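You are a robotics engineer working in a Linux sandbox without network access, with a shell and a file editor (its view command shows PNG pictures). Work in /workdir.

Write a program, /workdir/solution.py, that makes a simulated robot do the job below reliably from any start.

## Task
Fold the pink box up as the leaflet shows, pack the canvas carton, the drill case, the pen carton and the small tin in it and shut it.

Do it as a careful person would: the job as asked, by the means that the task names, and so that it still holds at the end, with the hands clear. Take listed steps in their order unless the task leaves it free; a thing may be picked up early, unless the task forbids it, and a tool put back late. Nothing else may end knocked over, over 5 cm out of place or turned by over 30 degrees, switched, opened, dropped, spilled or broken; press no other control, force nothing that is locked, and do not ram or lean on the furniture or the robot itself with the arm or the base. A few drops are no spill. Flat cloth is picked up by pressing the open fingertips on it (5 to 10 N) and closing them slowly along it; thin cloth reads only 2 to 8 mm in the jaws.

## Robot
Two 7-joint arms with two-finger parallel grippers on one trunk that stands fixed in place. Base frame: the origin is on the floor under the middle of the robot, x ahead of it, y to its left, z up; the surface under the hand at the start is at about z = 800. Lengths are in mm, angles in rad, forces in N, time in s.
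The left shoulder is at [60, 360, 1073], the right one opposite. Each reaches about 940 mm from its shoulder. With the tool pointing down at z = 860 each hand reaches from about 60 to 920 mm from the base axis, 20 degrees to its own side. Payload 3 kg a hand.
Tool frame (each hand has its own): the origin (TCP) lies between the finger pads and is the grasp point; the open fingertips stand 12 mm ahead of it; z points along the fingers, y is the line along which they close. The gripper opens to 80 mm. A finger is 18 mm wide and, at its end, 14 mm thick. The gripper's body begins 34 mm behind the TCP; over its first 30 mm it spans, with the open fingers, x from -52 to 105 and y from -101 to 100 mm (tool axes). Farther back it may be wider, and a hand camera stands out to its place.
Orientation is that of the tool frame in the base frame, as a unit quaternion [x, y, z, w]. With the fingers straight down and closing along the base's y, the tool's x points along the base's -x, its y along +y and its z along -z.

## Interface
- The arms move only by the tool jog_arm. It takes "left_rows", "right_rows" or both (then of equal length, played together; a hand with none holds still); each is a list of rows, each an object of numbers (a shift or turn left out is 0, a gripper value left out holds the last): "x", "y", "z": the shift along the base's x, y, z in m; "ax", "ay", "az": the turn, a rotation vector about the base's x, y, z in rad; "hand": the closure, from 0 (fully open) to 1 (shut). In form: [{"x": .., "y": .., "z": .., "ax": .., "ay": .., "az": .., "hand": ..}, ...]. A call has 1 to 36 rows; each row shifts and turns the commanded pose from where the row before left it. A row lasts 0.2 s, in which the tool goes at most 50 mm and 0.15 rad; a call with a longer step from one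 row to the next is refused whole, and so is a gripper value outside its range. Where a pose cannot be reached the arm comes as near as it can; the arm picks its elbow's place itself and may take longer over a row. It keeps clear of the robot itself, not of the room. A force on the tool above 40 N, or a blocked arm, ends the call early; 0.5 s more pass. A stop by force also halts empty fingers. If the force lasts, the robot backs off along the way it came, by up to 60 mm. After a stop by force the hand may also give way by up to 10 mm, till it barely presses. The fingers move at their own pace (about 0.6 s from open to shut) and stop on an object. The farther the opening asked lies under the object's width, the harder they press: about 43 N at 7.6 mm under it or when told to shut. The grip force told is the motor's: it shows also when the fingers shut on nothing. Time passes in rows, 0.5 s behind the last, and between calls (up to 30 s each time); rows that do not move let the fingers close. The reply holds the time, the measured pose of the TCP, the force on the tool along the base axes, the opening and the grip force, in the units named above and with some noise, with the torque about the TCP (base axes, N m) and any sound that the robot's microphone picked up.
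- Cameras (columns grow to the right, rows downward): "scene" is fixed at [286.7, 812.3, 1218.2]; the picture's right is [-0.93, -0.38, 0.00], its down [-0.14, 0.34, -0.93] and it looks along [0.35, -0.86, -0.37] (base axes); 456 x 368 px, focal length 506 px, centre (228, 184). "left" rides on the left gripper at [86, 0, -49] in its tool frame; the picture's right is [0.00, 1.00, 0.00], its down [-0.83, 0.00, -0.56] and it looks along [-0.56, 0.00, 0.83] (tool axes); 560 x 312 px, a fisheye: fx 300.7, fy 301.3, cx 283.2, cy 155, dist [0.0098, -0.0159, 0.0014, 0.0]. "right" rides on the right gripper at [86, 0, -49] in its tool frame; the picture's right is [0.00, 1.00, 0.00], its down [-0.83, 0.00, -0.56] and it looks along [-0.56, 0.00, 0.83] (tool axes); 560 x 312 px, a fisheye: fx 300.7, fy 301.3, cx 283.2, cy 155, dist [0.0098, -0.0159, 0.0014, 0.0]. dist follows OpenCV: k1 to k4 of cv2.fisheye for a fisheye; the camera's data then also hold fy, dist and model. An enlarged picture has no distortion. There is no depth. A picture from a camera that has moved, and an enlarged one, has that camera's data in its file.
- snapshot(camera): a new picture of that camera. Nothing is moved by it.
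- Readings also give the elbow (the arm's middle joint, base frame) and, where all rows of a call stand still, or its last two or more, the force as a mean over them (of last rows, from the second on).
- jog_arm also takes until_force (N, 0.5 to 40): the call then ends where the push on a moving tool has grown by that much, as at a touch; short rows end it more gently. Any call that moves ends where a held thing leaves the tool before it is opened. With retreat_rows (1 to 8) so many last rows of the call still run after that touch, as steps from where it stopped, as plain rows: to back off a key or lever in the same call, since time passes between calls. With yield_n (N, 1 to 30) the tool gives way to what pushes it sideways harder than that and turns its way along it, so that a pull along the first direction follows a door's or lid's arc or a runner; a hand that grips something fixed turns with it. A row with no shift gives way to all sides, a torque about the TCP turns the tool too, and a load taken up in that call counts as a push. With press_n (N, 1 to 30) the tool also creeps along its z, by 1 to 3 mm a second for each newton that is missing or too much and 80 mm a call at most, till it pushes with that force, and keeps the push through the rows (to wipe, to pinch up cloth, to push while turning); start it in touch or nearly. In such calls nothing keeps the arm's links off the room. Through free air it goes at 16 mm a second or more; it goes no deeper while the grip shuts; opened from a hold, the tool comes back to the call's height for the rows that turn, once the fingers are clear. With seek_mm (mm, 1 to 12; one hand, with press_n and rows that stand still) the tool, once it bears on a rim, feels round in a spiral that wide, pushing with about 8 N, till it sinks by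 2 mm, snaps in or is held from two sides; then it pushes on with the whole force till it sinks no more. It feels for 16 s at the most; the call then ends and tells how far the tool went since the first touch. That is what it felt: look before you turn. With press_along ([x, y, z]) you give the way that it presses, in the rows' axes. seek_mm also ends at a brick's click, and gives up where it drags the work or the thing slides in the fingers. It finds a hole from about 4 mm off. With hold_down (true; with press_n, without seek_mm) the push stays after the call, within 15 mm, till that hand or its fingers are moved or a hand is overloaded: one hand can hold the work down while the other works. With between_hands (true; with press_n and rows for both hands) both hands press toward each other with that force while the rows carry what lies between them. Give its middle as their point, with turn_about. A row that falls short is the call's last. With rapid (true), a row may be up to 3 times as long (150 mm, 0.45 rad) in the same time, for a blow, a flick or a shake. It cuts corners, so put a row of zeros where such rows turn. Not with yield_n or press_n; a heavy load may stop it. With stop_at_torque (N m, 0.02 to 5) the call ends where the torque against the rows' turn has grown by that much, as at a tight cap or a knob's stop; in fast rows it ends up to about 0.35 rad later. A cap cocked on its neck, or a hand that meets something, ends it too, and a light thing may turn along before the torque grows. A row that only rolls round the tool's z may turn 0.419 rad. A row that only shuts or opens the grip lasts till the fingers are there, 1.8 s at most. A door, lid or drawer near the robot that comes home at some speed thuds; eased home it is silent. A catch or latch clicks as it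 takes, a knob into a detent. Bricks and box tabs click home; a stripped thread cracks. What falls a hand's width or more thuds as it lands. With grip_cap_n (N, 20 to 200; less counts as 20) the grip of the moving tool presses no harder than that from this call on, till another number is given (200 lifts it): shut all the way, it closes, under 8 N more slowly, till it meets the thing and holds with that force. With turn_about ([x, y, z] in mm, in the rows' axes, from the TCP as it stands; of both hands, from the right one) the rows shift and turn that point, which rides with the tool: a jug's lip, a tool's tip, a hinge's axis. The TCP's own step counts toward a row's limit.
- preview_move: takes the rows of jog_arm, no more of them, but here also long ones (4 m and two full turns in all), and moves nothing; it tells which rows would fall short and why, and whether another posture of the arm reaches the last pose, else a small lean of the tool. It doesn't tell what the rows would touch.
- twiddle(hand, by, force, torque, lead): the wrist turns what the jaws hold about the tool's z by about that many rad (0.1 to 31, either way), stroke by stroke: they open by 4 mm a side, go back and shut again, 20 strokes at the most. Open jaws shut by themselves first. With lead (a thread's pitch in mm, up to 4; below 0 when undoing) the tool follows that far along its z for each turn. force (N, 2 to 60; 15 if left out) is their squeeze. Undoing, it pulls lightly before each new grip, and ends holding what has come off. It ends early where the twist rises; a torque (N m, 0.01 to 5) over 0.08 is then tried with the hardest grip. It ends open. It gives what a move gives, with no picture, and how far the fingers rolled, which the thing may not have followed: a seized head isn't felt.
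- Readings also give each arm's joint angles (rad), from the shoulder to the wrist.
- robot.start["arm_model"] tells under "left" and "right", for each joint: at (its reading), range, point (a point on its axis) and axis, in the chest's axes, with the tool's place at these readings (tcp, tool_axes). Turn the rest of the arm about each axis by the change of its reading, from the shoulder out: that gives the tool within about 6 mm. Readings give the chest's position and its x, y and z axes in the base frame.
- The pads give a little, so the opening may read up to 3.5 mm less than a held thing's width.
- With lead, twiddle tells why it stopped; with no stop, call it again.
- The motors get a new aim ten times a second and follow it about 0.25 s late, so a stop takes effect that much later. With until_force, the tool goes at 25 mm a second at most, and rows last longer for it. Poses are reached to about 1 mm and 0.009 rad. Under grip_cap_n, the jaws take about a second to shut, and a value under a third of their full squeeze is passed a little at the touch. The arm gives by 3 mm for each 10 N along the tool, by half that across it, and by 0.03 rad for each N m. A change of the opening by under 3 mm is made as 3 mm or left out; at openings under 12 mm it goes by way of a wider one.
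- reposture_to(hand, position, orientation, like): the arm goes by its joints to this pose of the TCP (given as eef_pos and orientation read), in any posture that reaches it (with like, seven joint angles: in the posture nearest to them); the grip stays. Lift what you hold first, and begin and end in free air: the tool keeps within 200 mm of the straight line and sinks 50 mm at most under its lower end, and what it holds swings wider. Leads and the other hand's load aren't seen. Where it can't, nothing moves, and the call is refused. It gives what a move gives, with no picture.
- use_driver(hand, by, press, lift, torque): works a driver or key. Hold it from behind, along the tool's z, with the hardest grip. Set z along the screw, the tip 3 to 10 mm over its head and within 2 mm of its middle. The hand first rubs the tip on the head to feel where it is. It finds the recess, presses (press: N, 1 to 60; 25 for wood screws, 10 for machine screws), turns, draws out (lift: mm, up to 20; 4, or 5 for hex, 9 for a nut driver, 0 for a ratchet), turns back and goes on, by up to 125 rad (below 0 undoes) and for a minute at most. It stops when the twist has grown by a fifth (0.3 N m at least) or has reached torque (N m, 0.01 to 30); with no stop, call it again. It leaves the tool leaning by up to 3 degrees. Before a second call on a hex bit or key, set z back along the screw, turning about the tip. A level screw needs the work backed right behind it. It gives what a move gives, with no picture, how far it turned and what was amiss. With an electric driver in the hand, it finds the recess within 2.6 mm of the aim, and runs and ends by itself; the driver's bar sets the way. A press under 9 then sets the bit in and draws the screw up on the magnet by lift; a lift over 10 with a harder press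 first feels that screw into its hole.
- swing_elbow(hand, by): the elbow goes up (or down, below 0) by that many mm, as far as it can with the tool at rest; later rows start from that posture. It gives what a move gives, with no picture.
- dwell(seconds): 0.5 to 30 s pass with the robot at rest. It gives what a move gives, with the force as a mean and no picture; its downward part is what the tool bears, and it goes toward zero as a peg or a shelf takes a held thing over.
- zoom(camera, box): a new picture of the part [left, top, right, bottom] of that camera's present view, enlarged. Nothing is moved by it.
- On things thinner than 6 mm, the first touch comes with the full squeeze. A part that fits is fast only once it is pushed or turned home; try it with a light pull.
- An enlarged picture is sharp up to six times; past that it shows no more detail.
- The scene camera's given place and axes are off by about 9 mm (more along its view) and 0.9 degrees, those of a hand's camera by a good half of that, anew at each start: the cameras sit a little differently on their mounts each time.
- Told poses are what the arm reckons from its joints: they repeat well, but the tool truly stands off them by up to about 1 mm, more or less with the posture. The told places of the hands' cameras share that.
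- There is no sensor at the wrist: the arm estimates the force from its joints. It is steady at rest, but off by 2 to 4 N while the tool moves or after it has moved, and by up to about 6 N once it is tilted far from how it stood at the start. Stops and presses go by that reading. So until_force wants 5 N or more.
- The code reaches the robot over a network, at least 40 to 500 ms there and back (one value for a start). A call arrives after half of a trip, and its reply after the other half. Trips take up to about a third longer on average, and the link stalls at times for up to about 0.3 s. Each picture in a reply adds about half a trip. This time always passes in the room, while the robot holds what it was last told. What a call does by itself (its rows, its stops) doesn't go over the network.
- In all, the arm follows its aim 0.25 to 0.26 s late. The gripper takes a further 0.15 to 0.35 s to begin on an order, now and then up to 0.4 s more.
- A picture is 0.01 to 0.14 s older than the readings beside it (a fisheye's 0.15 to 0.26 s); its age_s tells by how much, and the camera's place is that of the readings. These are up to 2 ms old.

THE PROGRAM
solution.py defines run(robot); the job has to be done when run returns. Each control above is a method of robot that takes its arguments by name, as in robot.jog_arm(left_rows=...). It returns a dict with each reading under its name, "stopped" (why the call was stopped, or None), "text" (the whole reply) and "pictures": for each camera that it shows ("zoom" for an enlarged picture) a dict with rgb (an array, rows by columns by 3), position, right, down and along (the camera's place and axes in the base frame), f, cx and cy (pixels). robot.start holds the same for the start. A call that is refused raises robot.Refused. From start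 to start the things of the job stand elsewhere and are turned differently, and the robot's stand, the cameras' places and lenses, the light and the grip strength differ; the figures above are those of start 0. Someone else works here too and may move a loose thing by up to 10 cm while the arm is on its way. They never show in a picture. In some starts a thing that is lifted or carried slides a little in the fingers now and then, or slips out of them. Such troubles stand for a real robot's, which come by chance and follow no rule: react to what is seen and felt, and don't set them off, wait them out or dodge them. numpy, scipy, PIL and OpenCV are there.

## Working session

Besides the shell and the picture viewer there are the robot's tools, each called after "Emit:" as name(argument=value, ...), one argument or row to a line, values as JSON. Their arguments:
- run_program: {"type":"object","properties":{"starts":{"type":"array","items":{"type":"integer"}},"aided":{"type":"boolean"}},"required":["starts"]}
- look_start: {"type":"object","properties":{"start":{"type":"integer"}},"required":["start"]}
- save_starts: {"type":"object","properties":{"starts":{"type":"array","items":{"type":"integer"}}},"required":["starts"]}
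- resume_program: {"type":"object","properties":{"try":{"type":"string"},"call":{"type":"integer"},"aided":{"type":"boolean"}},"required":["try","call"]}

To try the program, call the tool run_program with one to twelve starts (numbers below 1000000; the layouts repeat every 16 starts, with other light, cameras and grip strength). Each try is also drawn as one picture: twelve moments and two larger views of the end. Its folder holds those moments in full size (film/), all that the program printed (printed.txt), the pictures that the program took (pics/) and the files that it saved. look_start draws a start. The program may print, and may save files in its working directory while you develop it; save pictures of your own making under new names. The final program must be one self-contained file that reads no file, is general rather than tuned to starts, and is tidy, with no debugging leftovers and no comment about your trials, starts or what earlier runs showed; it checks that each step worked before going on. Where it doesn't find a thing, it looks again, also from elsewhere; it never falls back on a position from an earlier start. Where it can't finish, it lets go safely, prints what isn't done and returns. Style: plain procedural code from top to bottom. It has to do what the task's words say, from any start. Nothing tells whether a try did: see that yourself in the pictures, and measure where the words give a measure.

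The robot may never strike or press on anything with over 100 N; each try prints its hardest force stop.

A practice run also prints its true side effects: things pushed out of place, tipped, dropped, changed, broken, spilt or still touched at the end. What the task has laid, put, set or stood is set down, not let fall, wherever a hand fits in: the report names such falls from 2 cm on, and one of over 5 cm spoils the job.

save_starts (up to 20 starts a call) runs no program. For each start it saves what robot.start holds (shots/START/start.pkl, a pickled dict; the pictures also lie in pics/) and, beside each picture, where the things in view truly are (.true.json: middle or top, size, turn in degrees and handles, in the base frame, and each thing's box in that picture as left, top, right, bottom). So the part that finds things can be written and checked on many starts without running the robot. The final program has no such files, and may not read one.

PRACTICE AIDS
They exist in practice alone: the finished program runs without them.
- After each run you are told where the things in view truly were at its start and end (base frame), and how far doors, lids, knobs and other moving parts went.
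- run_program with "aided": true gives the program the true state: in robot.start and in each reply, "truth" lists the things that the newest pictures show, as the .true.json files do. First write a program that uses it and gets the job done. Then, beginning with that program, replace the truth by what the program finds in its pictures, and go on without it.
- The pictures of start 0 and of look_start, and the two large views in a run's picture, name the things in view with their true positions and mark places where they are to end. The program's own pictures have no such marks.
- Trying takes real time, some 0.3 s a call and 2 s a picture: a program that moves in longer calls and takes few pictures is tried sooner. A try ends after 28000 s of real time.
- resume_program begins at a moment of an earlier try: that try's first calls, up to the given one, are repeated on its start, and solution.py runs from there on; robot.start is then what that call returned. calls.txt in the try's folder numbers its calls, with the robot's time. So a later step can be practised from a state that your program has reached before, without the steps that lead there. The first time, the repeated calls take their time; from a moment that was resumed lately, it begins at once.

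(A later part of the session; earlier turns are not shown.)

View /workdir/v/all_s.png

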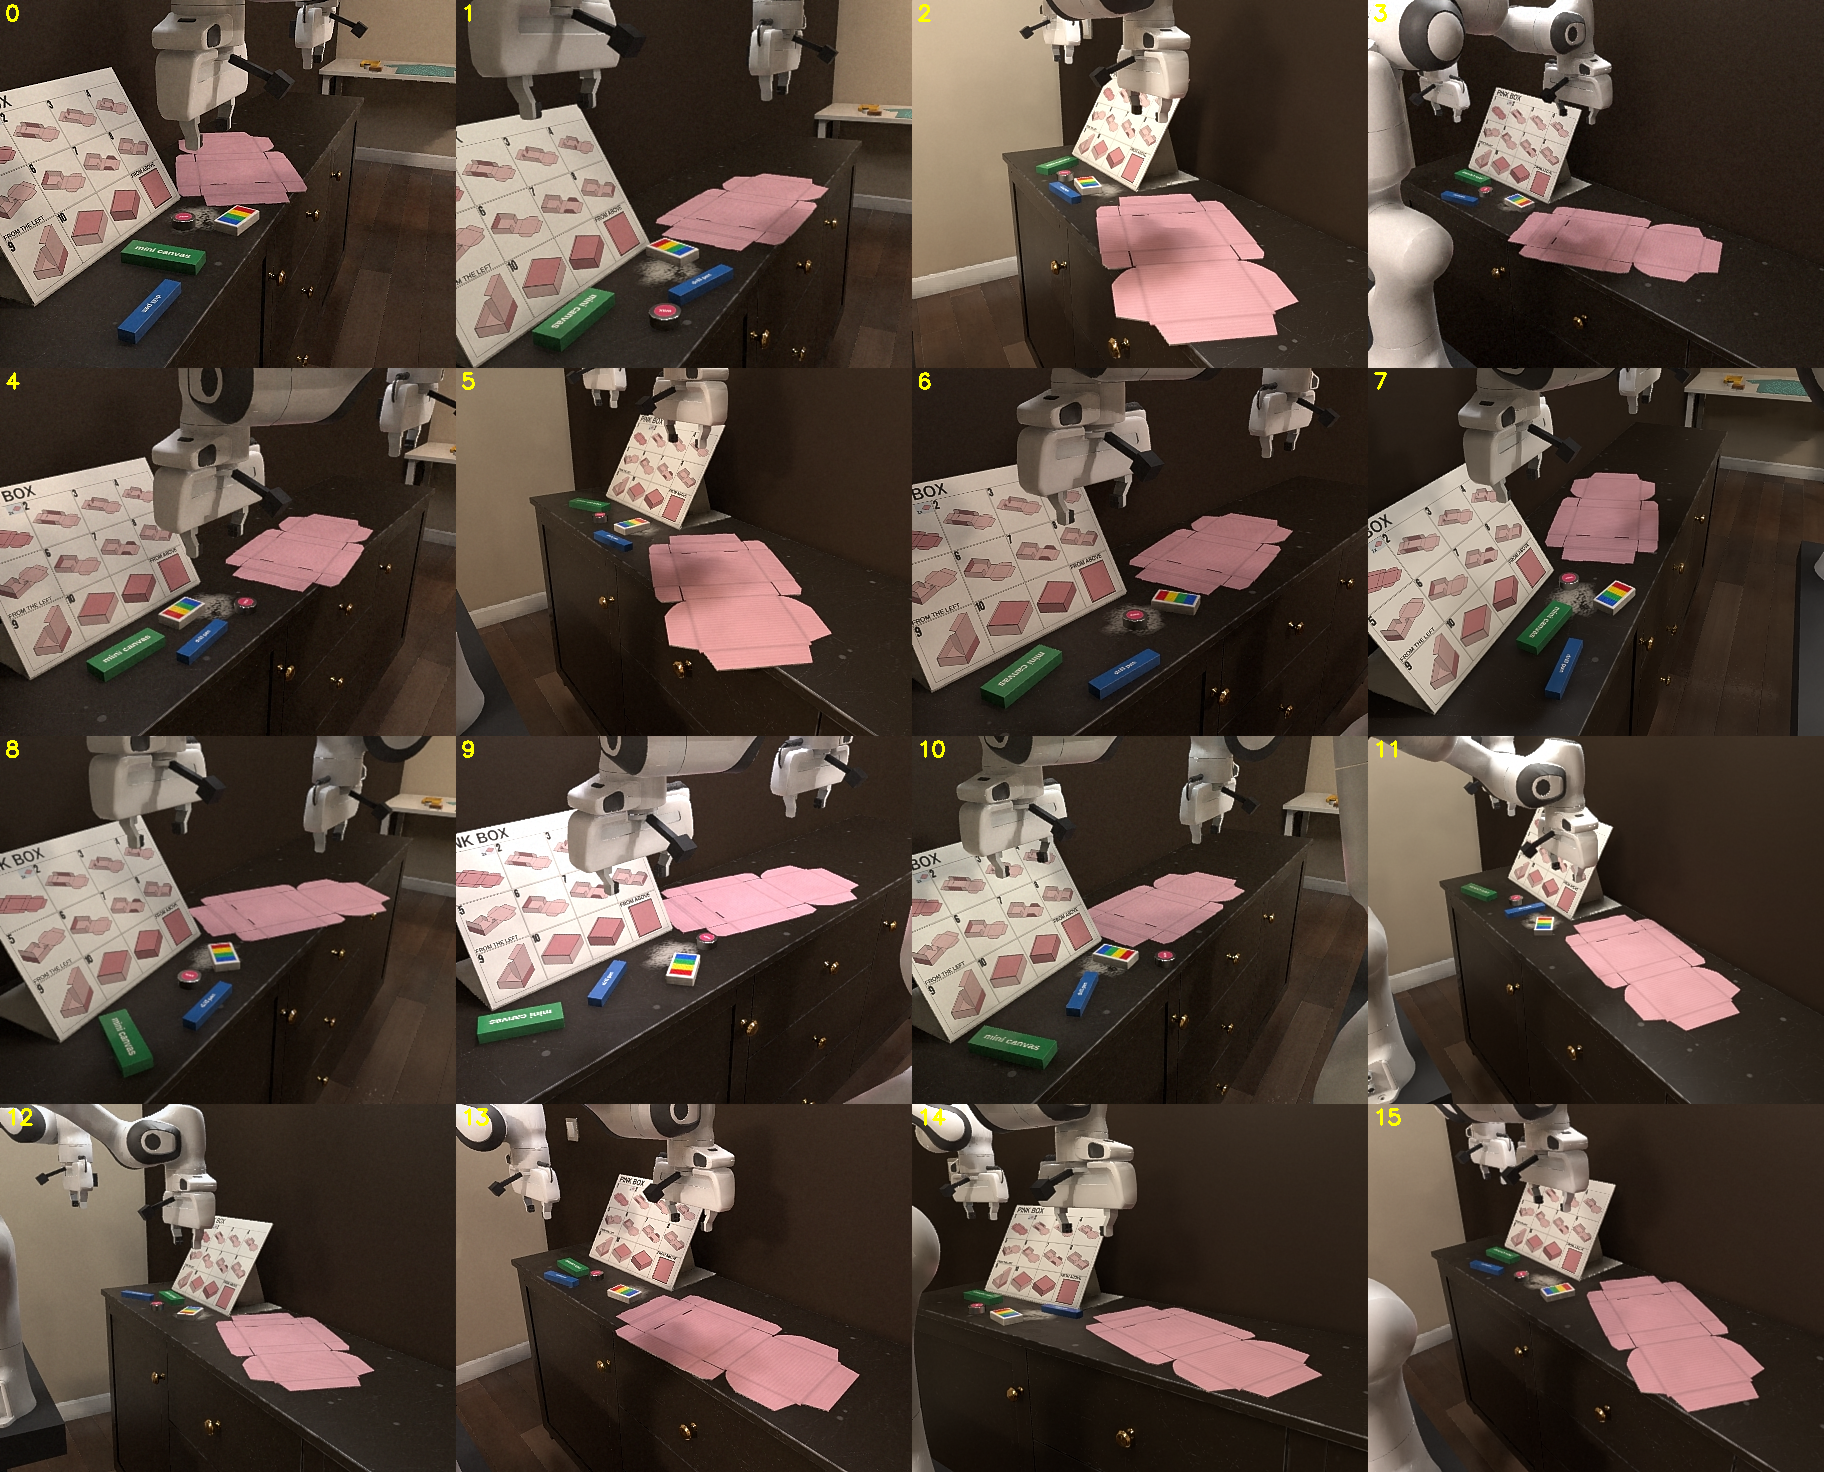

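View /workdir/v/all_r.png

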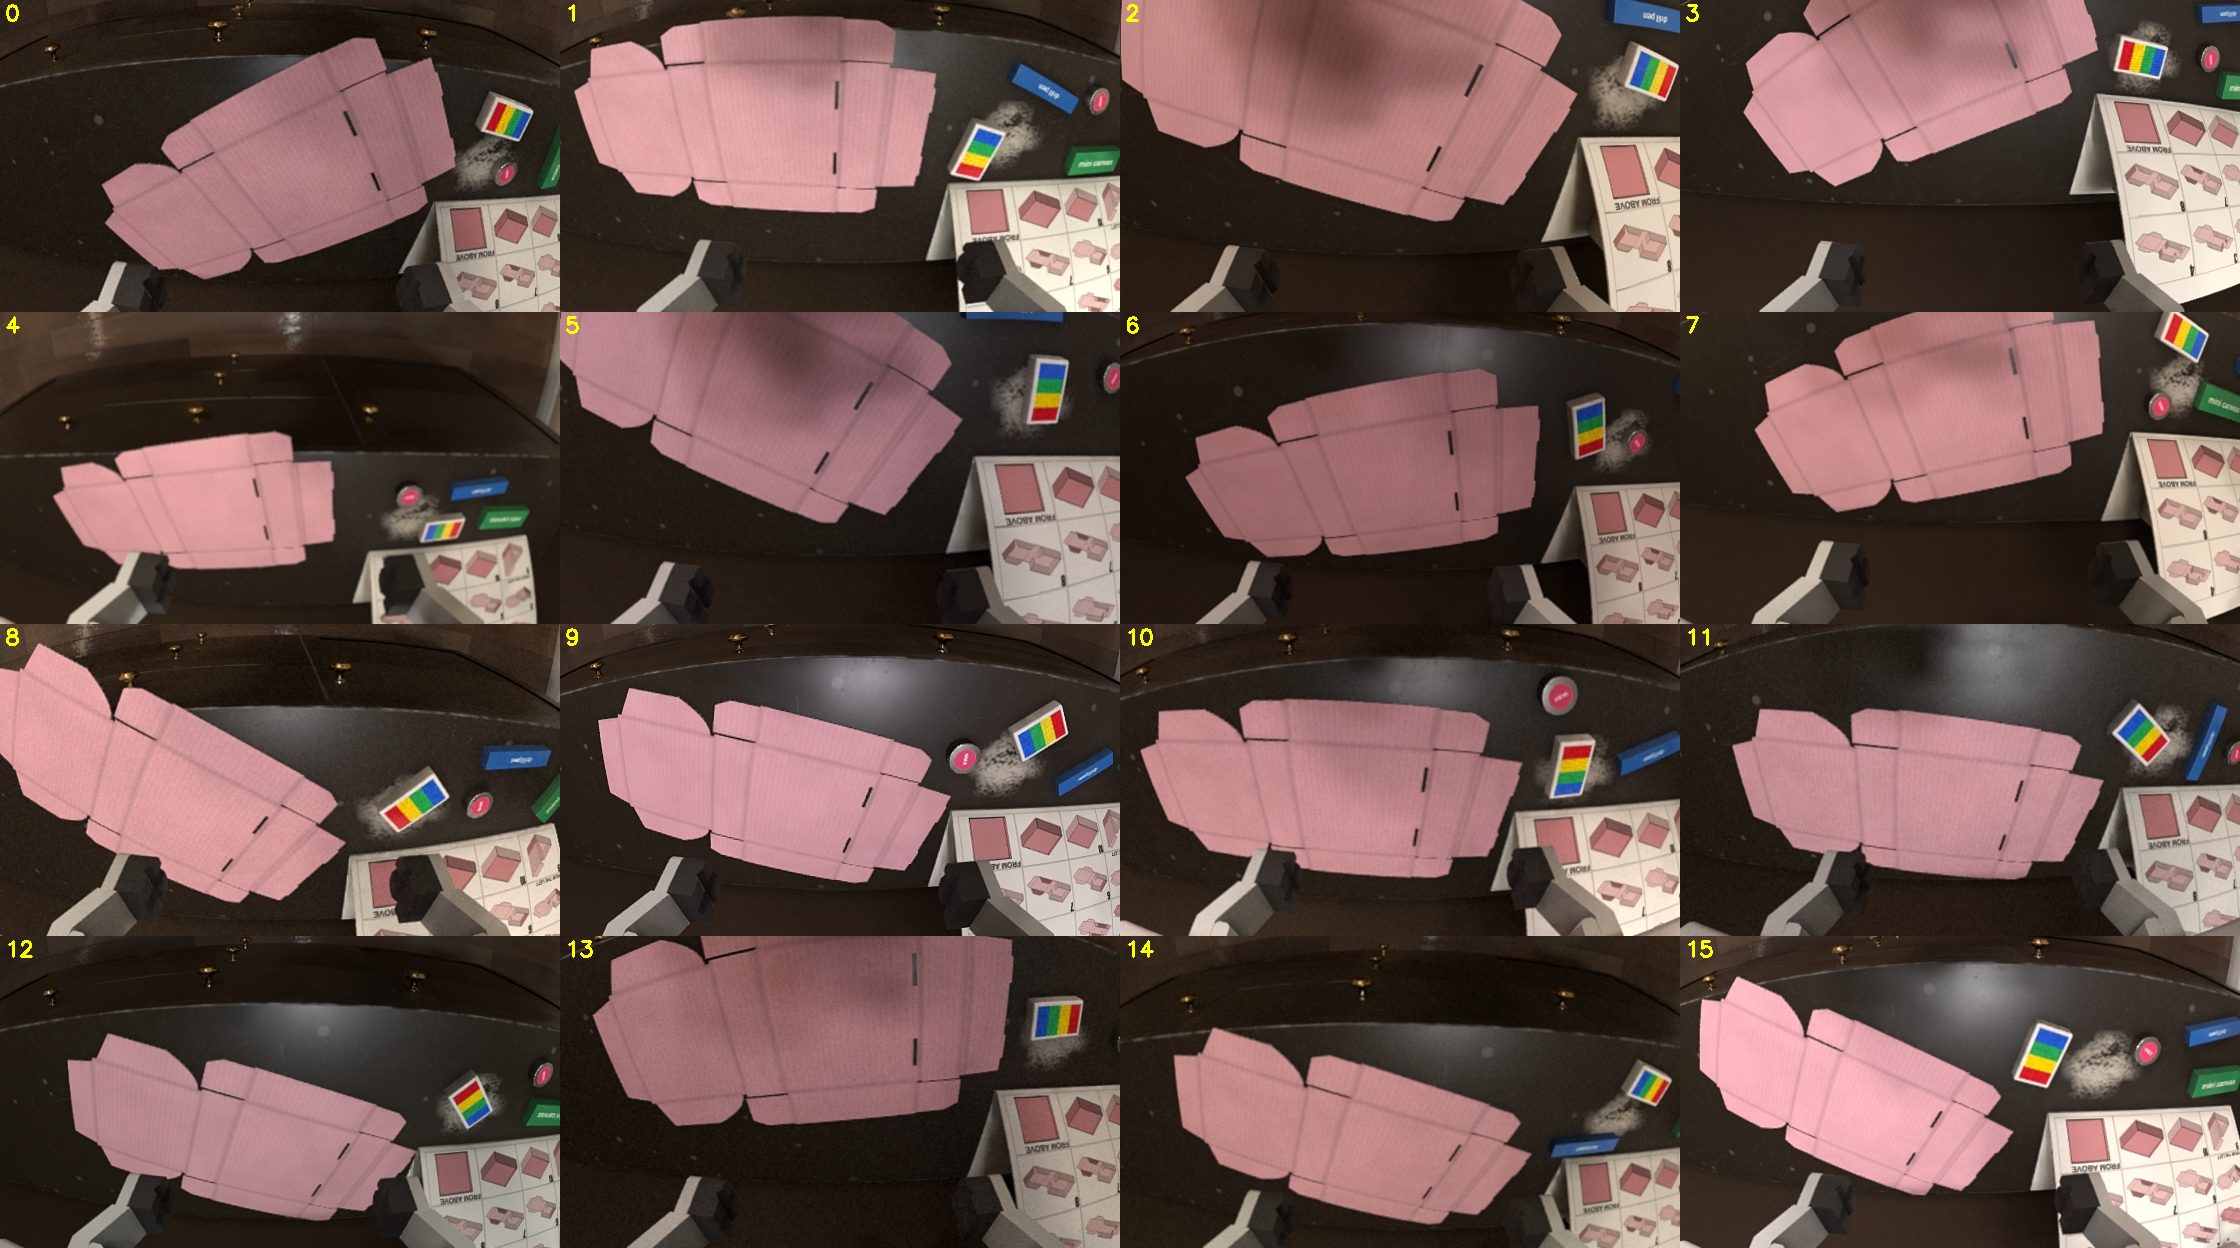

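```bash
cd /workdir; cat > solution.py <<'E'
import os, sys, numpy as np
def run(robot):
    print(os.getcwd(), os.listdir('.'), os.path.exists('/workdir/shots'), sys.version)
    print([m for m in dir(robot) if not m.startswith('_')])
    for t in robot.start['truth'] if isinstance(robot.start['truth'],list) else [robot.start['truth']]: print(t)
    r=robot.zoom(camera='scene', box=[0,70,240,330])
    print(r['text'])
    r=robot.zoom(camera='scene', box=[0,100,110,210])
    r=robot.zoom(camera='scene', box=[100,80,210,190])
    r=robot.zoom(camera='scene', box=[0,200,120,320])
    r=robot.zoom(camera='scene', box=[100,170,220,290])
    print({k:(v if k!='rgb' else v.shape) for k,v in r['pictures']['zoom'].items()})
E
```

```text
(no output)
```

Emit:
run_program(
  starts=[9],
  aided=true,
)

```text
start 9: the program ran to its end; ended at 1 s after 5 calls; force stops 0; side effects: none; picture: runs/002_start9/film.png
truly, at the start (base frame, mm): pink box middle [748.0, -290.0, 801.0], turned 164.0 degrees; canvas carton middle [675.0, 334.0, 810.0], turned 64.0 degrees; pink box inside top [748.0, -292.0, 803.0], turned 164.0 degrees; drill case middle [607.0, 35.0, 810.0], turned -55.0 degrees; pen carton middle [671.0, 164.0, 809.0], turned -59.0 degrees; small tin middle [649.0, -76.0, 809.0], turned 2.0 degrees; pink box right side middle [635.0, -257.0, 801.0], turned to 0.0 degrees (shut 90.0, open 0.0); pink box right back ear middle [604.0, -365.0, 801.0], turned to 0.0 degrees (shut 90.0, open 0.0); leaflet middle [844.0, 140.0, 933.0], turned -90.0 degrees; pink box right front ear middle [666.0, -149.0, 801.0], turned to -0.0 degrees (shut 90.0, open 0.0); pink box back wall middle [717.0, -399.0, 801.0], turned to -0.0 degrees (shut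 90.0, open 0.0); pink box front wall middle [780.0, -181.0, 801.0], turned to -0.0 degrees (shut 90.0, open 0.0); pink box right lid wing middle [582.0, -476.0, 801.0], turned to 0.0 degrees (shut 90.0, open 0.0); pink box wall top middle [788.0, -153.0, 801.0], turned to -0.0 degrees (shut 90.0, open 0.0); pink box inner wall middle [796.0, -125.0, 801.0], turned to -0.0 degrees (shut 90.0, open 0.0); pink box lid middle [687.0, -503.0, 801.0], turned to 0.0 degrees (shut 90.0, open 0.0)
truly, at the end (base frame, mm): pink box middle [748.0, -290.0, 801.0], turned 164.0 degrees; canvas carton middle [675.0, 334.0, 810.0], turned 64.0 degrees; pink box inside top [748.0, -292.0, 803.0], turned 164.0 degrees; drill case middle [607.0, 35.0, 810.0], turned -55.0 degrees; pen carton middle [671.0, 164.0, 809.0], turned -59.0 degrees; small tin middle [649.0, -76.0, 809.0], turned 2.0 degrees; pink box right side middle [635.0, -257.0, 801.0], turned to 0.0 degrees (shut 90.0, open 0.0); pink box right back ear middle [604.0, -365.0, 801.0], turned to 0.0 degrees (shut 90.0, open 0.0); leaflet middle [844.0, 140.0, 933.0], turned -90.0 degrees; pink box right front ear middle [666.0, -149.0, 801.0], turned to -0.0 degrees (shut 90.0, open 0.0); pink box back wall middle [717.0, -399.0, 801.0], turned to -0.0 degrees (shut 90.0, open 0.0); pink box front wall middle [780.0, -181.0, 801.0], turned to -0.0 degrees (shut 90.0, open 0.0); pink box right lid wing middle [582.0, -476.0, 801.0], turned to 0.0 degrees (shut 90.0, open 0.0); pink box wall top middle [788.0, -153.0, 801.0], turned to -0.0 degrees (shut 90.0, open 0.0); pink box inner wall middle [796.0, -125.0, 801.0], turned to -0.0 degrees (shut 90.0, open 0.0); pink box lid middle [687.0, -503.0, 801.0], turned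 to 0.0 degrees (shut 90.0, open 0.0)
truly, parts that move: pink box right side turns from 90 (shut) to 0 (open) degrees: 0 at the start, 0 to 0 on the way, 0 at the end; pink box right back ear turns from 90 (shut) to 0 (open) degrees: 0 at the start, 0 to 0 on the way, 0 at the end; pink box right front ear turns from 90 (shut) to 0 (open) degrees: -0 at the start, -0 to -0 on the way, -0 at the end; pink box back wall turns from 90 (shut) to 0 (open) degrees: -0 at the start, -0 to -0 on the way, -0 at the end; pink box front wall turns from 90 (shut) to 0 (open) degrees: -0 at the start, -0 to -0 on the way, -0 at the end; pink box right lid wing turns from 90 (shut) to 0 (open) degrees: 0 at the start, 0 to 0 on the way, 0 at the end; pink box wall top turns from 90 (shut) to 0 (open) degrees: -0 at the start, -0 to -0 on the way, -0 at the end; pink box inner wall turns from 90 (shut) to 0 (open) degrees: -0 at the start, -0 to -0 on the way, -0 at the end
n', 'centre': [671.0, 164.0, 809.0], 'size': [125.0, 26.0, 18.0], 'yaw': -59.0, 'tilt': 0, 'foot_top_z': [800.0, 818.0]}
{'name': 'small tin', 'centre': [649.0, -76.0, 809.0], 'size': [45.0, 45.0, 19.0], 'yaw': 2.0, 'tilt': 0, 'foot_top_z': [800.0, 819.0]}
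{'name': 'pink box right side', 'centre': [635.0, -257.0, 801.0], 'moves': 'turns', 'axis': [0.28, 0.96, 0.0], 'pivot': [660.0, -265.0, 801.0], 'now': 0.0, 'shut_open': [90.0, 0.0]}
{'name': 'pink box right back ear', 'centre': [604.0, -365.0, 801.0], 'handles': [[601.0, -388.0, 801.0]], 'moves': 'turns', 'axis': [-0.96, 0.28, 0.0], 'pivot': [611.0, -337.0, 801.0], 'now': 0.0, 'shut_open': [90.0, 0.0]}
{'name': 'leaflet', 'centre': [844.0, 140.0, 933.0], 'size': [420.0, 193.0, 265.0], 'yaw': -90.0, 'tilt': 0, 'foot_top_z': [800.0, 1065.0]}
{'name': 'pink box right front ear', 'centre': [666.0, -149.0, 801.0], 'handles': [[677.0, -129.0, 801.0]], 'moves': 'turns', 'axis': [0.96, -0.28, 0.0], 'pivot': [657.0, -177.0, 801.0], 'now': -0.0, 'shut_open': [90.0, 0.0]}
{'name': 'pink box back wall', 'centre': [717.0, -399.0, 801.0], 'moves': 'turns', 'axis': [-0.96, 0.28, 0.0], 'pivot': [724.0, -373.0, 801.0], 'now': -0.0, 'shut_open': [90.0, 0.0]}
{'name': 'pink box front wall', 'centre': [780.0, -181.0, 801.0], 'moves': 'turns', 'axis': [0.96, -0.28, 0.0], 'pivot': [772.0, -207.0, 801.0], 'now': -0.0, 'shut_open': [90.0, 0.0]}
{'name': 'pink box right lid wing', 'centre': [582.0, -476.0, 801.0], 'handles': [[563.0, -483.0, 801.0]], 'moves': 'turns', 'axis': [0.28, 0.96, 0.0], 'pivot': [603.0, -479.0, 801.0], 'now': 0.0, 'shut_open': [90.0, 0.0]}
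{'name': 'pink box wall top', 'centre': [788.0, -153.0, 801.0], 'moves': 'turns', 'axis': [0.96, -0.28, 0.0], 'pivot': [787.0, -156.0, 801.0], 'now': -0.0, 'shut_open': [90.0, 0.0]}
{'name': 'pink box inner wall', 'centre': [796.0, -125.0, 801.0], 'handles': [[801.0, -107.0, 801.0]], 'moves': 'turns', 'axis': [0.96, -0.28, 0.0], 'pivot': [789.0, -150.0, 801.0], 'now': -0.0, 'shut_open': [90.0, 0.0]}
{'name': 'pink box lid', 'centre': [687.0, -503.0, 801.0], 'moves': 'turns', 'axis': [-0.96, 0.28, 0.0], 'pivot': [709.0, -424.0, 801.0], 'now': 0.0, 'shut_open': [90.0, 0.0]}
1.42 times; it has an f, cx and cy of its own
{'position': array([  43.6,  598.4, 1326.3]), 'right': array([-0.7013, -0.7129,  0.    ]), 'down': array([-0.3227,  0.3174, -0.8917]), 'along': array([ 0.6357, -0.6253, -0.4527]), 'f': 1526.9, 'cx': 436.5, 'cy': 42.9, 'age_s': 0.113, 'rgb': (368, 456, 3)}
```

```bash
cd /workdir; ls -R runs | head -50; head -c 1500 runs/002_start9/printed.txt; cat runs/002_start9/calls.txt; python3 -c "
import cv2,numpy as np,glob
fs=sorted(glob.glob('runs/002_start9/pics/*zoom*.png'));print(fs)
ims=[cv2.imread(f) for f in fs]
print([i.shape for i in ims])
ims=[cv2.resize(cv2.copyMakeBorder(i,0,368-i.shape[0],0,456-i.shape[1],0),None,fx=2,fy=2,interpolation=cv2.INTER_CUBIC) for i in ims]
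cv2.imwrite('v/a.png',np.vstack([np.hstack(ims[1:3]),np.hstack(ims[3:5])]))
"
```

```text
runs:
002_start9

runs/002_start9:
calls.txt
film
film.png
pics
printed.txt
solution.py

runs/002_start9/film:
00_0s.png
01_0s.png
02_0s.png
03_0s.png
04_0s.png
05_0s.png
06_1s.png
07_1s.png
08_1s.png
09_1s.png
10_1s.png
11_1s.png

runs/002_start9/pics:
000_left.json
000_left.png
000_right.json
000_right.png
000_scene.json
000_scene.png
001_zoom.json
001_zoom.png
002_zoom.json
002_zoom.png
003_zoom.json
003_zoom.png
004_zoom.json
004_zoom.png
005_zoom.json
005_zoom.png
/workdir/runs/002_start9 ['.link', 'solution.py', 'printed.txt', 'pics'] True 3.13.15 (main, Aug  5 2026, 12:25:43) [GCC 15.3.0]
['Refused', 'start']
{'name': 'pink box', 'centre': [748.0, -290.0, 801.0], 'size': [183.0, 173.0, 3.0], 'yaw': 164.0, 'tilt': 0, 'foot_top_z': [800.0, 803.0]}
{'name': 'canvas carton', 'centre': [675.0, 334.0, 810.0], 'size': [130.0, 45.0, 20.0], 'yaw': 64.0, 'tilt': 0, 'foot_top_z': [800.0, 820.0]}
{'name': 'pink box inside', 'top': [748.0, -292.0, 803.0], 'size': [156.0, 136.0], 'yaw': 164.0}
{'name': 'drill case', 'centre': [607.0, 35.0, 810.0], 'size': [85.0, 52.0, 20.0], 'yaw': -55.0, 'tilt': 0, 'foot_top_z': [800.0, 820.0]}
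{'name': 'pen carton', 'centre': [671.0, 164.0, 809.0], 'size': [125.0, 26.0, 18.0], 'yaw': -59.0, 'tilt': 0, 'foot_top_z': [800.0, 818.0]}
{'name': 'small tin', 'centre': [649.0, -76.0, 809.0], 'size': [45.0, 45.0, 19.0], 'yaw': 2.0, 'tilt': 0, 'foot_top_z': [800.0, 819.0]}
{'name': 'pink box right side', 'centre': [635.0, -257.0, 801.0], 'moves': 'turns', 'axis': [0.28, 0.96, 0.0], 'pivot': [660.0, -265.0, 801.0], 'now': 0.0, 'shut_open': [90.0, 0.0]}
{'name': 'pink box right back ear', 'centre': [604.0, -365.0, 801.0], 'handles': [[601.0, -388.0, 801.0]], 'moves': 'turns', 'axis': [-0.96, 0.28, 0.0], 'pivot': [611.0, -337.0, 801.0], 'now': 0.0, 'shut_open': [90.0, 0.0]}
{'name': 'leaflet', 'centre': [844.0, 140.0, 933.0], 'size': [420.0, 193.0, 265.0], 'yaw': -90.0, 'tilt': 0, 'foot_top_z': [800.0, 1065.0]}
{'name': 'pi1 0.1 s zoom
2 0.2 s zoom
3 0.4 s zoom
4 0.5 s zoom
5 0.7 s zoom
['runs/002_start9/pics/001_zoom.png', 'runs/002_start9/pics/002_zoom.png', 'runs/002_start9/pics/003_zoom.png', 'runs/002_start9/pics/004_zoom.png', 'runs/002_start9/pics/005_zoom.png']
[(368, 456, 3), (368, 456, 3), (368, 456, 3), (368, 456, 3), (368, 456, 3)]
```

View /workdir/v/a.png

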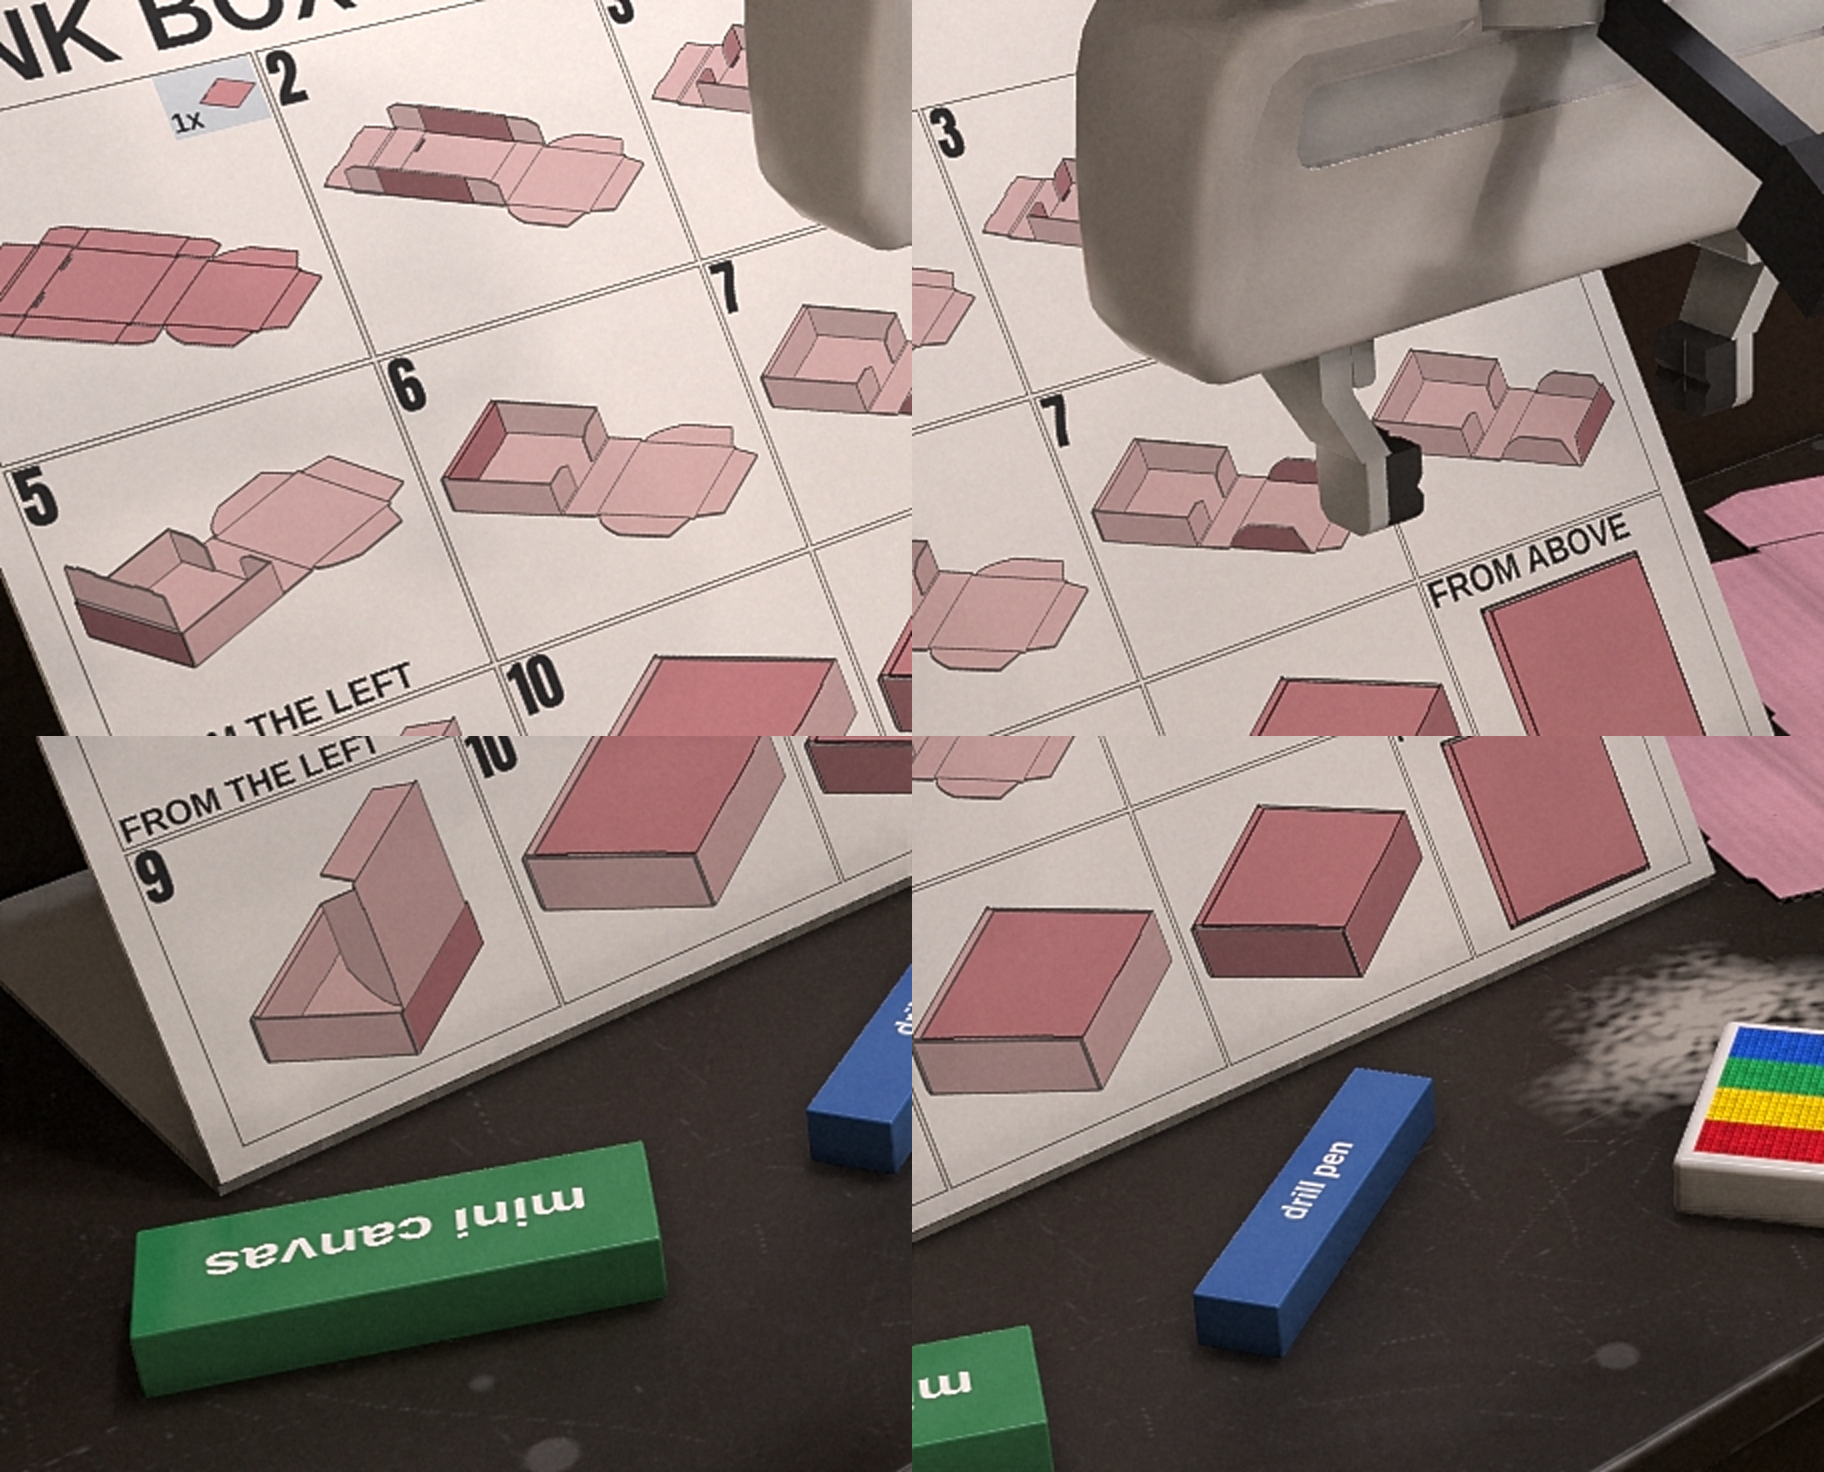

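```bash
cd /workdir; mkdir -p dev; cat > dev/lib0.py <<'E'
import numpy as np, pickle
from scipy.spatial.transform import Rotation as Rot
DOWN=np.diag([-1.,1,-1])
def Rz(a): return Rot.from_rotvec([0,0,np.radians(a)]).as_matrix()
def Ry(a): return Rot.from_rotvec([0,np.radians(a),0]).as_matrix()
def Rx(a): return Rot.from_rotvec([np.radians(a),0,0]).as_matrix()
def pose(r,h): return np.array(r[h+'_eef_pos'],float), Rot.from_quat(r[h+'_orientation']).as_matrix()
def rows(p0,R0,p1,R1,step=30,turn=0.12,hand=None):
    rv=Rot.from_matrix(R1@R0.T).as_rotvec(); d=np.array(p1)-p0
    n=int(max(1,np.ceil(np.linalg.norm(d)/step),np.ceil(np.linalg.norm(rv)/turn)))
    out=[]
    for i in range(n):
        r=dict(zip(['x','y','z','ax','ay','az'],map(float,list(d/n/1000)+list(rv/n))))
        if hand is not None: r['hand']=hand
        out.append(r)
    return out
def proj(pic,P):
    d=np.atleast_2d(P)-pic['position']
    x,y,z=d@pic['right'],d@pic['down'],d@pic['along']
    if pic.get('model')=='fisheye':
        r=np.hypot(x,y);t=np.arctan2(r,z);k=pic['dist']
        td=t*(1+k[0]*t**2+k[1]*t**4+k[2]*t**6+k[3]*t**8); s=td/np.maximum(r,1e-9)
        return np.c_[pic['cx']+pic['f']*x*s,pic['cy']+pic['fy']*y*s]
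    return np.c_[pic['cx']+pic['f']*x/z,pic['cy']+pic['f']*y/z]
E
cat > solution.py <<'E'
import sys,time; sys.path.insert(0,'/workdir/dev')
from lib0 import *
def run(robot):
    r=robot.start; sc=r['pictures']['scene']
    def go(h,p,R,**k):
        nonlocal r
        t=time.time()
        r=robot.jog_arm(**{h+'_rows':rows(*pose(r,h),p,R,**k)})
        print(time.time()-t,list(r['pictures']),r['stopped'],r[h+'_eef_pos'])
    def zoomat(P,w):
        u,v=proj(sc,P)[0]
        return robot.zoom(camera='scene',box=[int(u-w),int(v-w*0.8),int(u+w),int(v+w*0.8)])
    go('left',[400,450,1150],DOWN)
    print(r['text'])
    for b in ([75,85,155,150],[130,75,210,140],[100,135,180,200]):
        robot.zoom(camera='scene',box=b)
    R=Ry(34)@DOWN
    for p in ([760,-250,1000],[700,-450,1000],[720,-350,1100]):
        go('right',p,R)
        s=robot.snapshot(camera='right')
        print([t['name'] for t in s['truth']])
    go('left',[300,300,1100],Rz(45)@DOWN)
    zoomat([300,300,1120],38); zoomat([300,300,1180],150)
    go('left',[300,300,1100],Rz(135)@DOWN)
    zoomat([300,300,1120],38); zoomat([300,300,1180],150)
E
```

```text
(no output)
```

Emit:
run_program(
  starts=[9],
  aided=true,
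)

```text
start 9: the program ran to its end; ended at 17 s after 16 calls; force stops 0; side effects: none; picture: runs/003_start9/film.png
truly, at the start (base frame, mm): pink box middle [748.0, -290.0, 801.0], turned 164.0 degrees; canvas carton middle [675.0, 334.0, 810.0], turned 64.0 degrees; pink box inside top [748.0, -292.0, 803.0], turned 164.0 degrees; drill case middle [607.0, 35.0, 810.0], turned -55.0 degrees; pen carton middle [671.0, 164.0, 809.0], turned -59.0 degrees; small tin middle [649.0, -76.0, 809.0], turned 2.0 degrees; pink box right side middle [635.0, -257.0, 801.0], turned to 0.0 degrees (shut 90.0, open 0.0); pink box right back ear middle [604.0, -365.0, 801.0], turned to 0.0 degrees (shut 90.0, open 0.0); leaflet middle [844.0, 140.0, 933.0], turned -90.0 degrees; pink box right front ear middle [666.0, -149.0, 801.0], turned to -0.0 degrees (shut 90.0, open 0.0); pink box back wall middle [717.0, -399.0, 801.0], turned to -0.0 degrees (shut 90.0, open 0.0); pink box front wall middle [780.0, -181.0, 801.0], turned to -0.0 degrees (shut 90.0, open 0.0); pink box right lid wing middle [582.0, -476.0, 801.0], turned to 0.0 degrees (shut 90.0, open 0.0); pink box wall top middle [788.0, -153.0, 801.0], turned to -0.0 degrees (shut 90.0, open 0.0); pink box inner wall middle [796.0, -125.0, 801.0], turned to -0.0 degrees (shut 90.0, open 0.0); pink box lid middle [687.0, -503.0, 801.0], turned to 0.0 degrees (shut 90.0, open 0.0)
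truly, at the end (base frame, mm): pink box middle [748.0, -290.0, 801.0], turned 164.0 degrees; canvas carton middle [675.0, 334.0, 810.0], turned 64.0 degrees; pink box inside top [748.0, -292.0, 803.0], turned 164.0 degrees; drill case middle [607.0, 35.0, 810.0], turned -55.0 degrees; pen carton middle [671.0, 164.0, 809.0], turned -59.0 degrees; small tin middle [649.0, -76.0, 809.0], turned 2.0 degrees; pink box back wall middle [717.0, -399.0, 801.0], turned to -0.0 degrees (shut 90.0, open 0.0); pink box lid middle [687.0, -503.0, 801.0], turned to 0.0 degrees (shut 90.0, open 0.0); pink box right back ear middle [604.0, -365.0, 801.0], turned to 0.0 degrees (shut 90.0, open 0.0); pink box left back ear middle [830.0, -431.0, 801.0], turned to 0.0 degrees (shut 90.0, open 0.0); pink box right lid wing middle [582.0, -476.0, 801.0], turned to 0.0 degrees (shut 90.0, open 0.0); pink box left lid wing middle [789.0, -536.0, 801.0], turned to 0.0 degrees (shut 90.0, open 0.0); pink box right side middle [635.0, -257.0, 801.0], turned to 0.0 degrees (shut 90.0, open 0.0); pink box left side middle [862.0, -323.0, 801.0], turned to 0.0 degrees (shut 90.0, open 0.0); pink box lid flap middle [658.0, -602.0, 801.0], turned to 0.0 degrees (shut 90.0, open 0.0); pink box front wall middle [780.0, -181.0, 801.0], turned to -0.0 degrees (shut 90.0, open 0.0)
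truly, parts that move: pink box right side turns from 90 (shut) to 0 (open) degrees: 0 at the start, 0 to 0 on the way, 0 at the end; pink box right back ear turns from 90 (shut) to 0 (open) degrees: 0 at the start, 0 to 0 on the way, 0 at the end; pink box right front ear turns from 90 (shut) to 0 (open) degrees: -0 at the start, -0 to -0 on the way, -0 at the end; pink box back wall turns from 90 (shut) to 0 (open) degrees: -0 at the start, -0 to -0 on the way, -0 at the end; pink box front wall turns from 90 (shut) to 0 (open) degrees: -0 at the start, -0 to -0 on the way, -0 at the end; pink box right lid wing turns from 90 (shut) to 0 (open) degrees: 0 at the start, 0 to 0 on the way, 0 at the end; pink box wall top turns from 90 (shut) to 0 (open) degrees: -0 at the start, -0 to -0 on the way, -0 at the end; pink box inner wall turns from 90 (shut) to 0 (open) degrees: -0 at the start, -0 to -0 on the way, -0 at the end
1.9976027011871338 [] None [400.4, 449.3, 1149.6]
time_s: 3.7
left_eef_pos: [400.4, 449.3, 1149.6]
left_orientation: [0.0, 1.0, 0.0, 0.0]
left_wrist_force: [-0.3, 0.1, -0.4]
left_torque: [-0.1, 0.0, 0.17]
left_gripper_width: 80.0
left_gripper_force: 0.1
left_joint angles: [0.021, -0.677, -0.222, 2.482, -0.143, 1.328, -0.117]
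left_elbow: [-75.1, 381.2, 1370.1]
right_eef_pos: [548.1, -236.7, 1085.7]
right_orientation: [-0.001, 1.0, -0.001, -0.001]
right_wrist_force: [-0.6, 1.3, 0.7]
right_torque: [-0.16, -0.04, 0.0]
right_gripper_width: 80.0
right_gripper_force: 0.0
right_joint angles: [0.154, -0.141, 0.091, 2.194, 0.014, 1.091, 0.236]
right_elbow: [94.8, -347.1, 1396.9]
left joints allow a turn about the tool's z of: [4.363, -3.316]
chest position: [-0.0, -0.0, 1072.8]
chest axes: [[1.0, 0.0, -0.0001], [0.0, 1.0, 0.0], [0.0001, 0.0, 1.0]]
1.4153797626495361 [] None [728.8, -248.5, 1011.4]
['pink box', 'canvas carton', 'pink box inside', 'drill case', 'pen carton', 'small tin', 'pink box front wall', 'pink box right side', 'pink box wall top', 'pink box right front ear', 'pink box inner wall', 'pink box back wall', 'pink box left side', 'pink box left front ear', 'pink box right back ear', 'pink box left back ear']
1.1393349170684814 [] None [700.4, -450.7, 1001.4]
['pink box', 'canvas carton', 'pink box inside', 'drill case', 'pen carton', 'small tin', 'pink box lid', 'pink box back wall', 'pink box right lid wing', 'pink box left lid wing', 'pink box right back ear', 'pink box left back ear', 'pink box lid flap', 'pink box right side', 'pink box left side', 'pink box front wall']
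0.8586452007293701 [] None [708.6, -402.6, 1047.8]
['pink box', 'canvas carton', 'pink box inside', 'drill case', 'pen carton', 'small tin', 'pink box back wall', 'pink box lid', 'pink box right back ear', 'pink box left back ear', 'pink box right lid wing', 'pink box left lid wing', 'pink box right side', 'pink box left side', 'pink box lid flap', 'pink box front wall']
1.3137238025665283 [] None [300.0, 299.8, 1099.6]
2.3184781074523926 [] None [299.5, 300.2, 1100.5]
```

```bash
cd /workdir; cat > dev/mont.py <<'E'
import sys,cv2,numpy as np
# usage: mont.py out cols scale files...
out,cols,sc=sys.argv[1],int(sys.argv[2]),float(sys.argv[3]); fs=sys.argv[4:]
ims=[cv2.imread(f) for f in fs]
H=max(i.shape[0] for i in ims);W=max(i.shape[1] for i in ims)
o=[]
for f,i in zip(fs,ims):
    i=cv2.resize(cv2.copyMakeBorder(i,0,H-i.shape[0],0,W-i.shape[1],0),None,fx=sc,fy=sc,interpolation=cv2.INTER_CUBIC if sc>1 else cv2.INTER_AREA)
    cv2.putText(i,f.split('/')[-1][:-4],(3,14),0,0.45,(0,255,255),1); o.append(i)
while len(o)%cols:o.append(o[0]*0)
cv2.imwrite(out,np.vstack([np.hstack(o[r:r+cols]) for r in range(0,len(o),cols)]))
E
ls runs/003_start9/pics/*.png; python3 dev/mont.py v/a.png 3 1.3 runs/003_start9/pics/*zoom.png; python3 dev/mont.py v/b.png 2 1.5 runs/003_start9/pics/0*[1-9]_right.png
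```

```text
runs/003_start9/pics/000_left.png
runs/003_start9/pics/000_right.png
runs/003_start9/pics/000_scene.png
runs/003_start9/pics/002_zoom.png
runs/003_start9/pics/003_zoom.png
runs/003_start9/pics/004_zoom.png
runs/003_start9/pics/007_right.png
runs/003_start9/pics/009_right.png
runs/003_start9/pics/011_right.png
runs/003_start9/pics/014_zoom.png
runs/003_start9/pics/015_zoom.png
runs/003_start9/pics/017_zoom.png
runs/003_start9/pics/018_zoom.png
```

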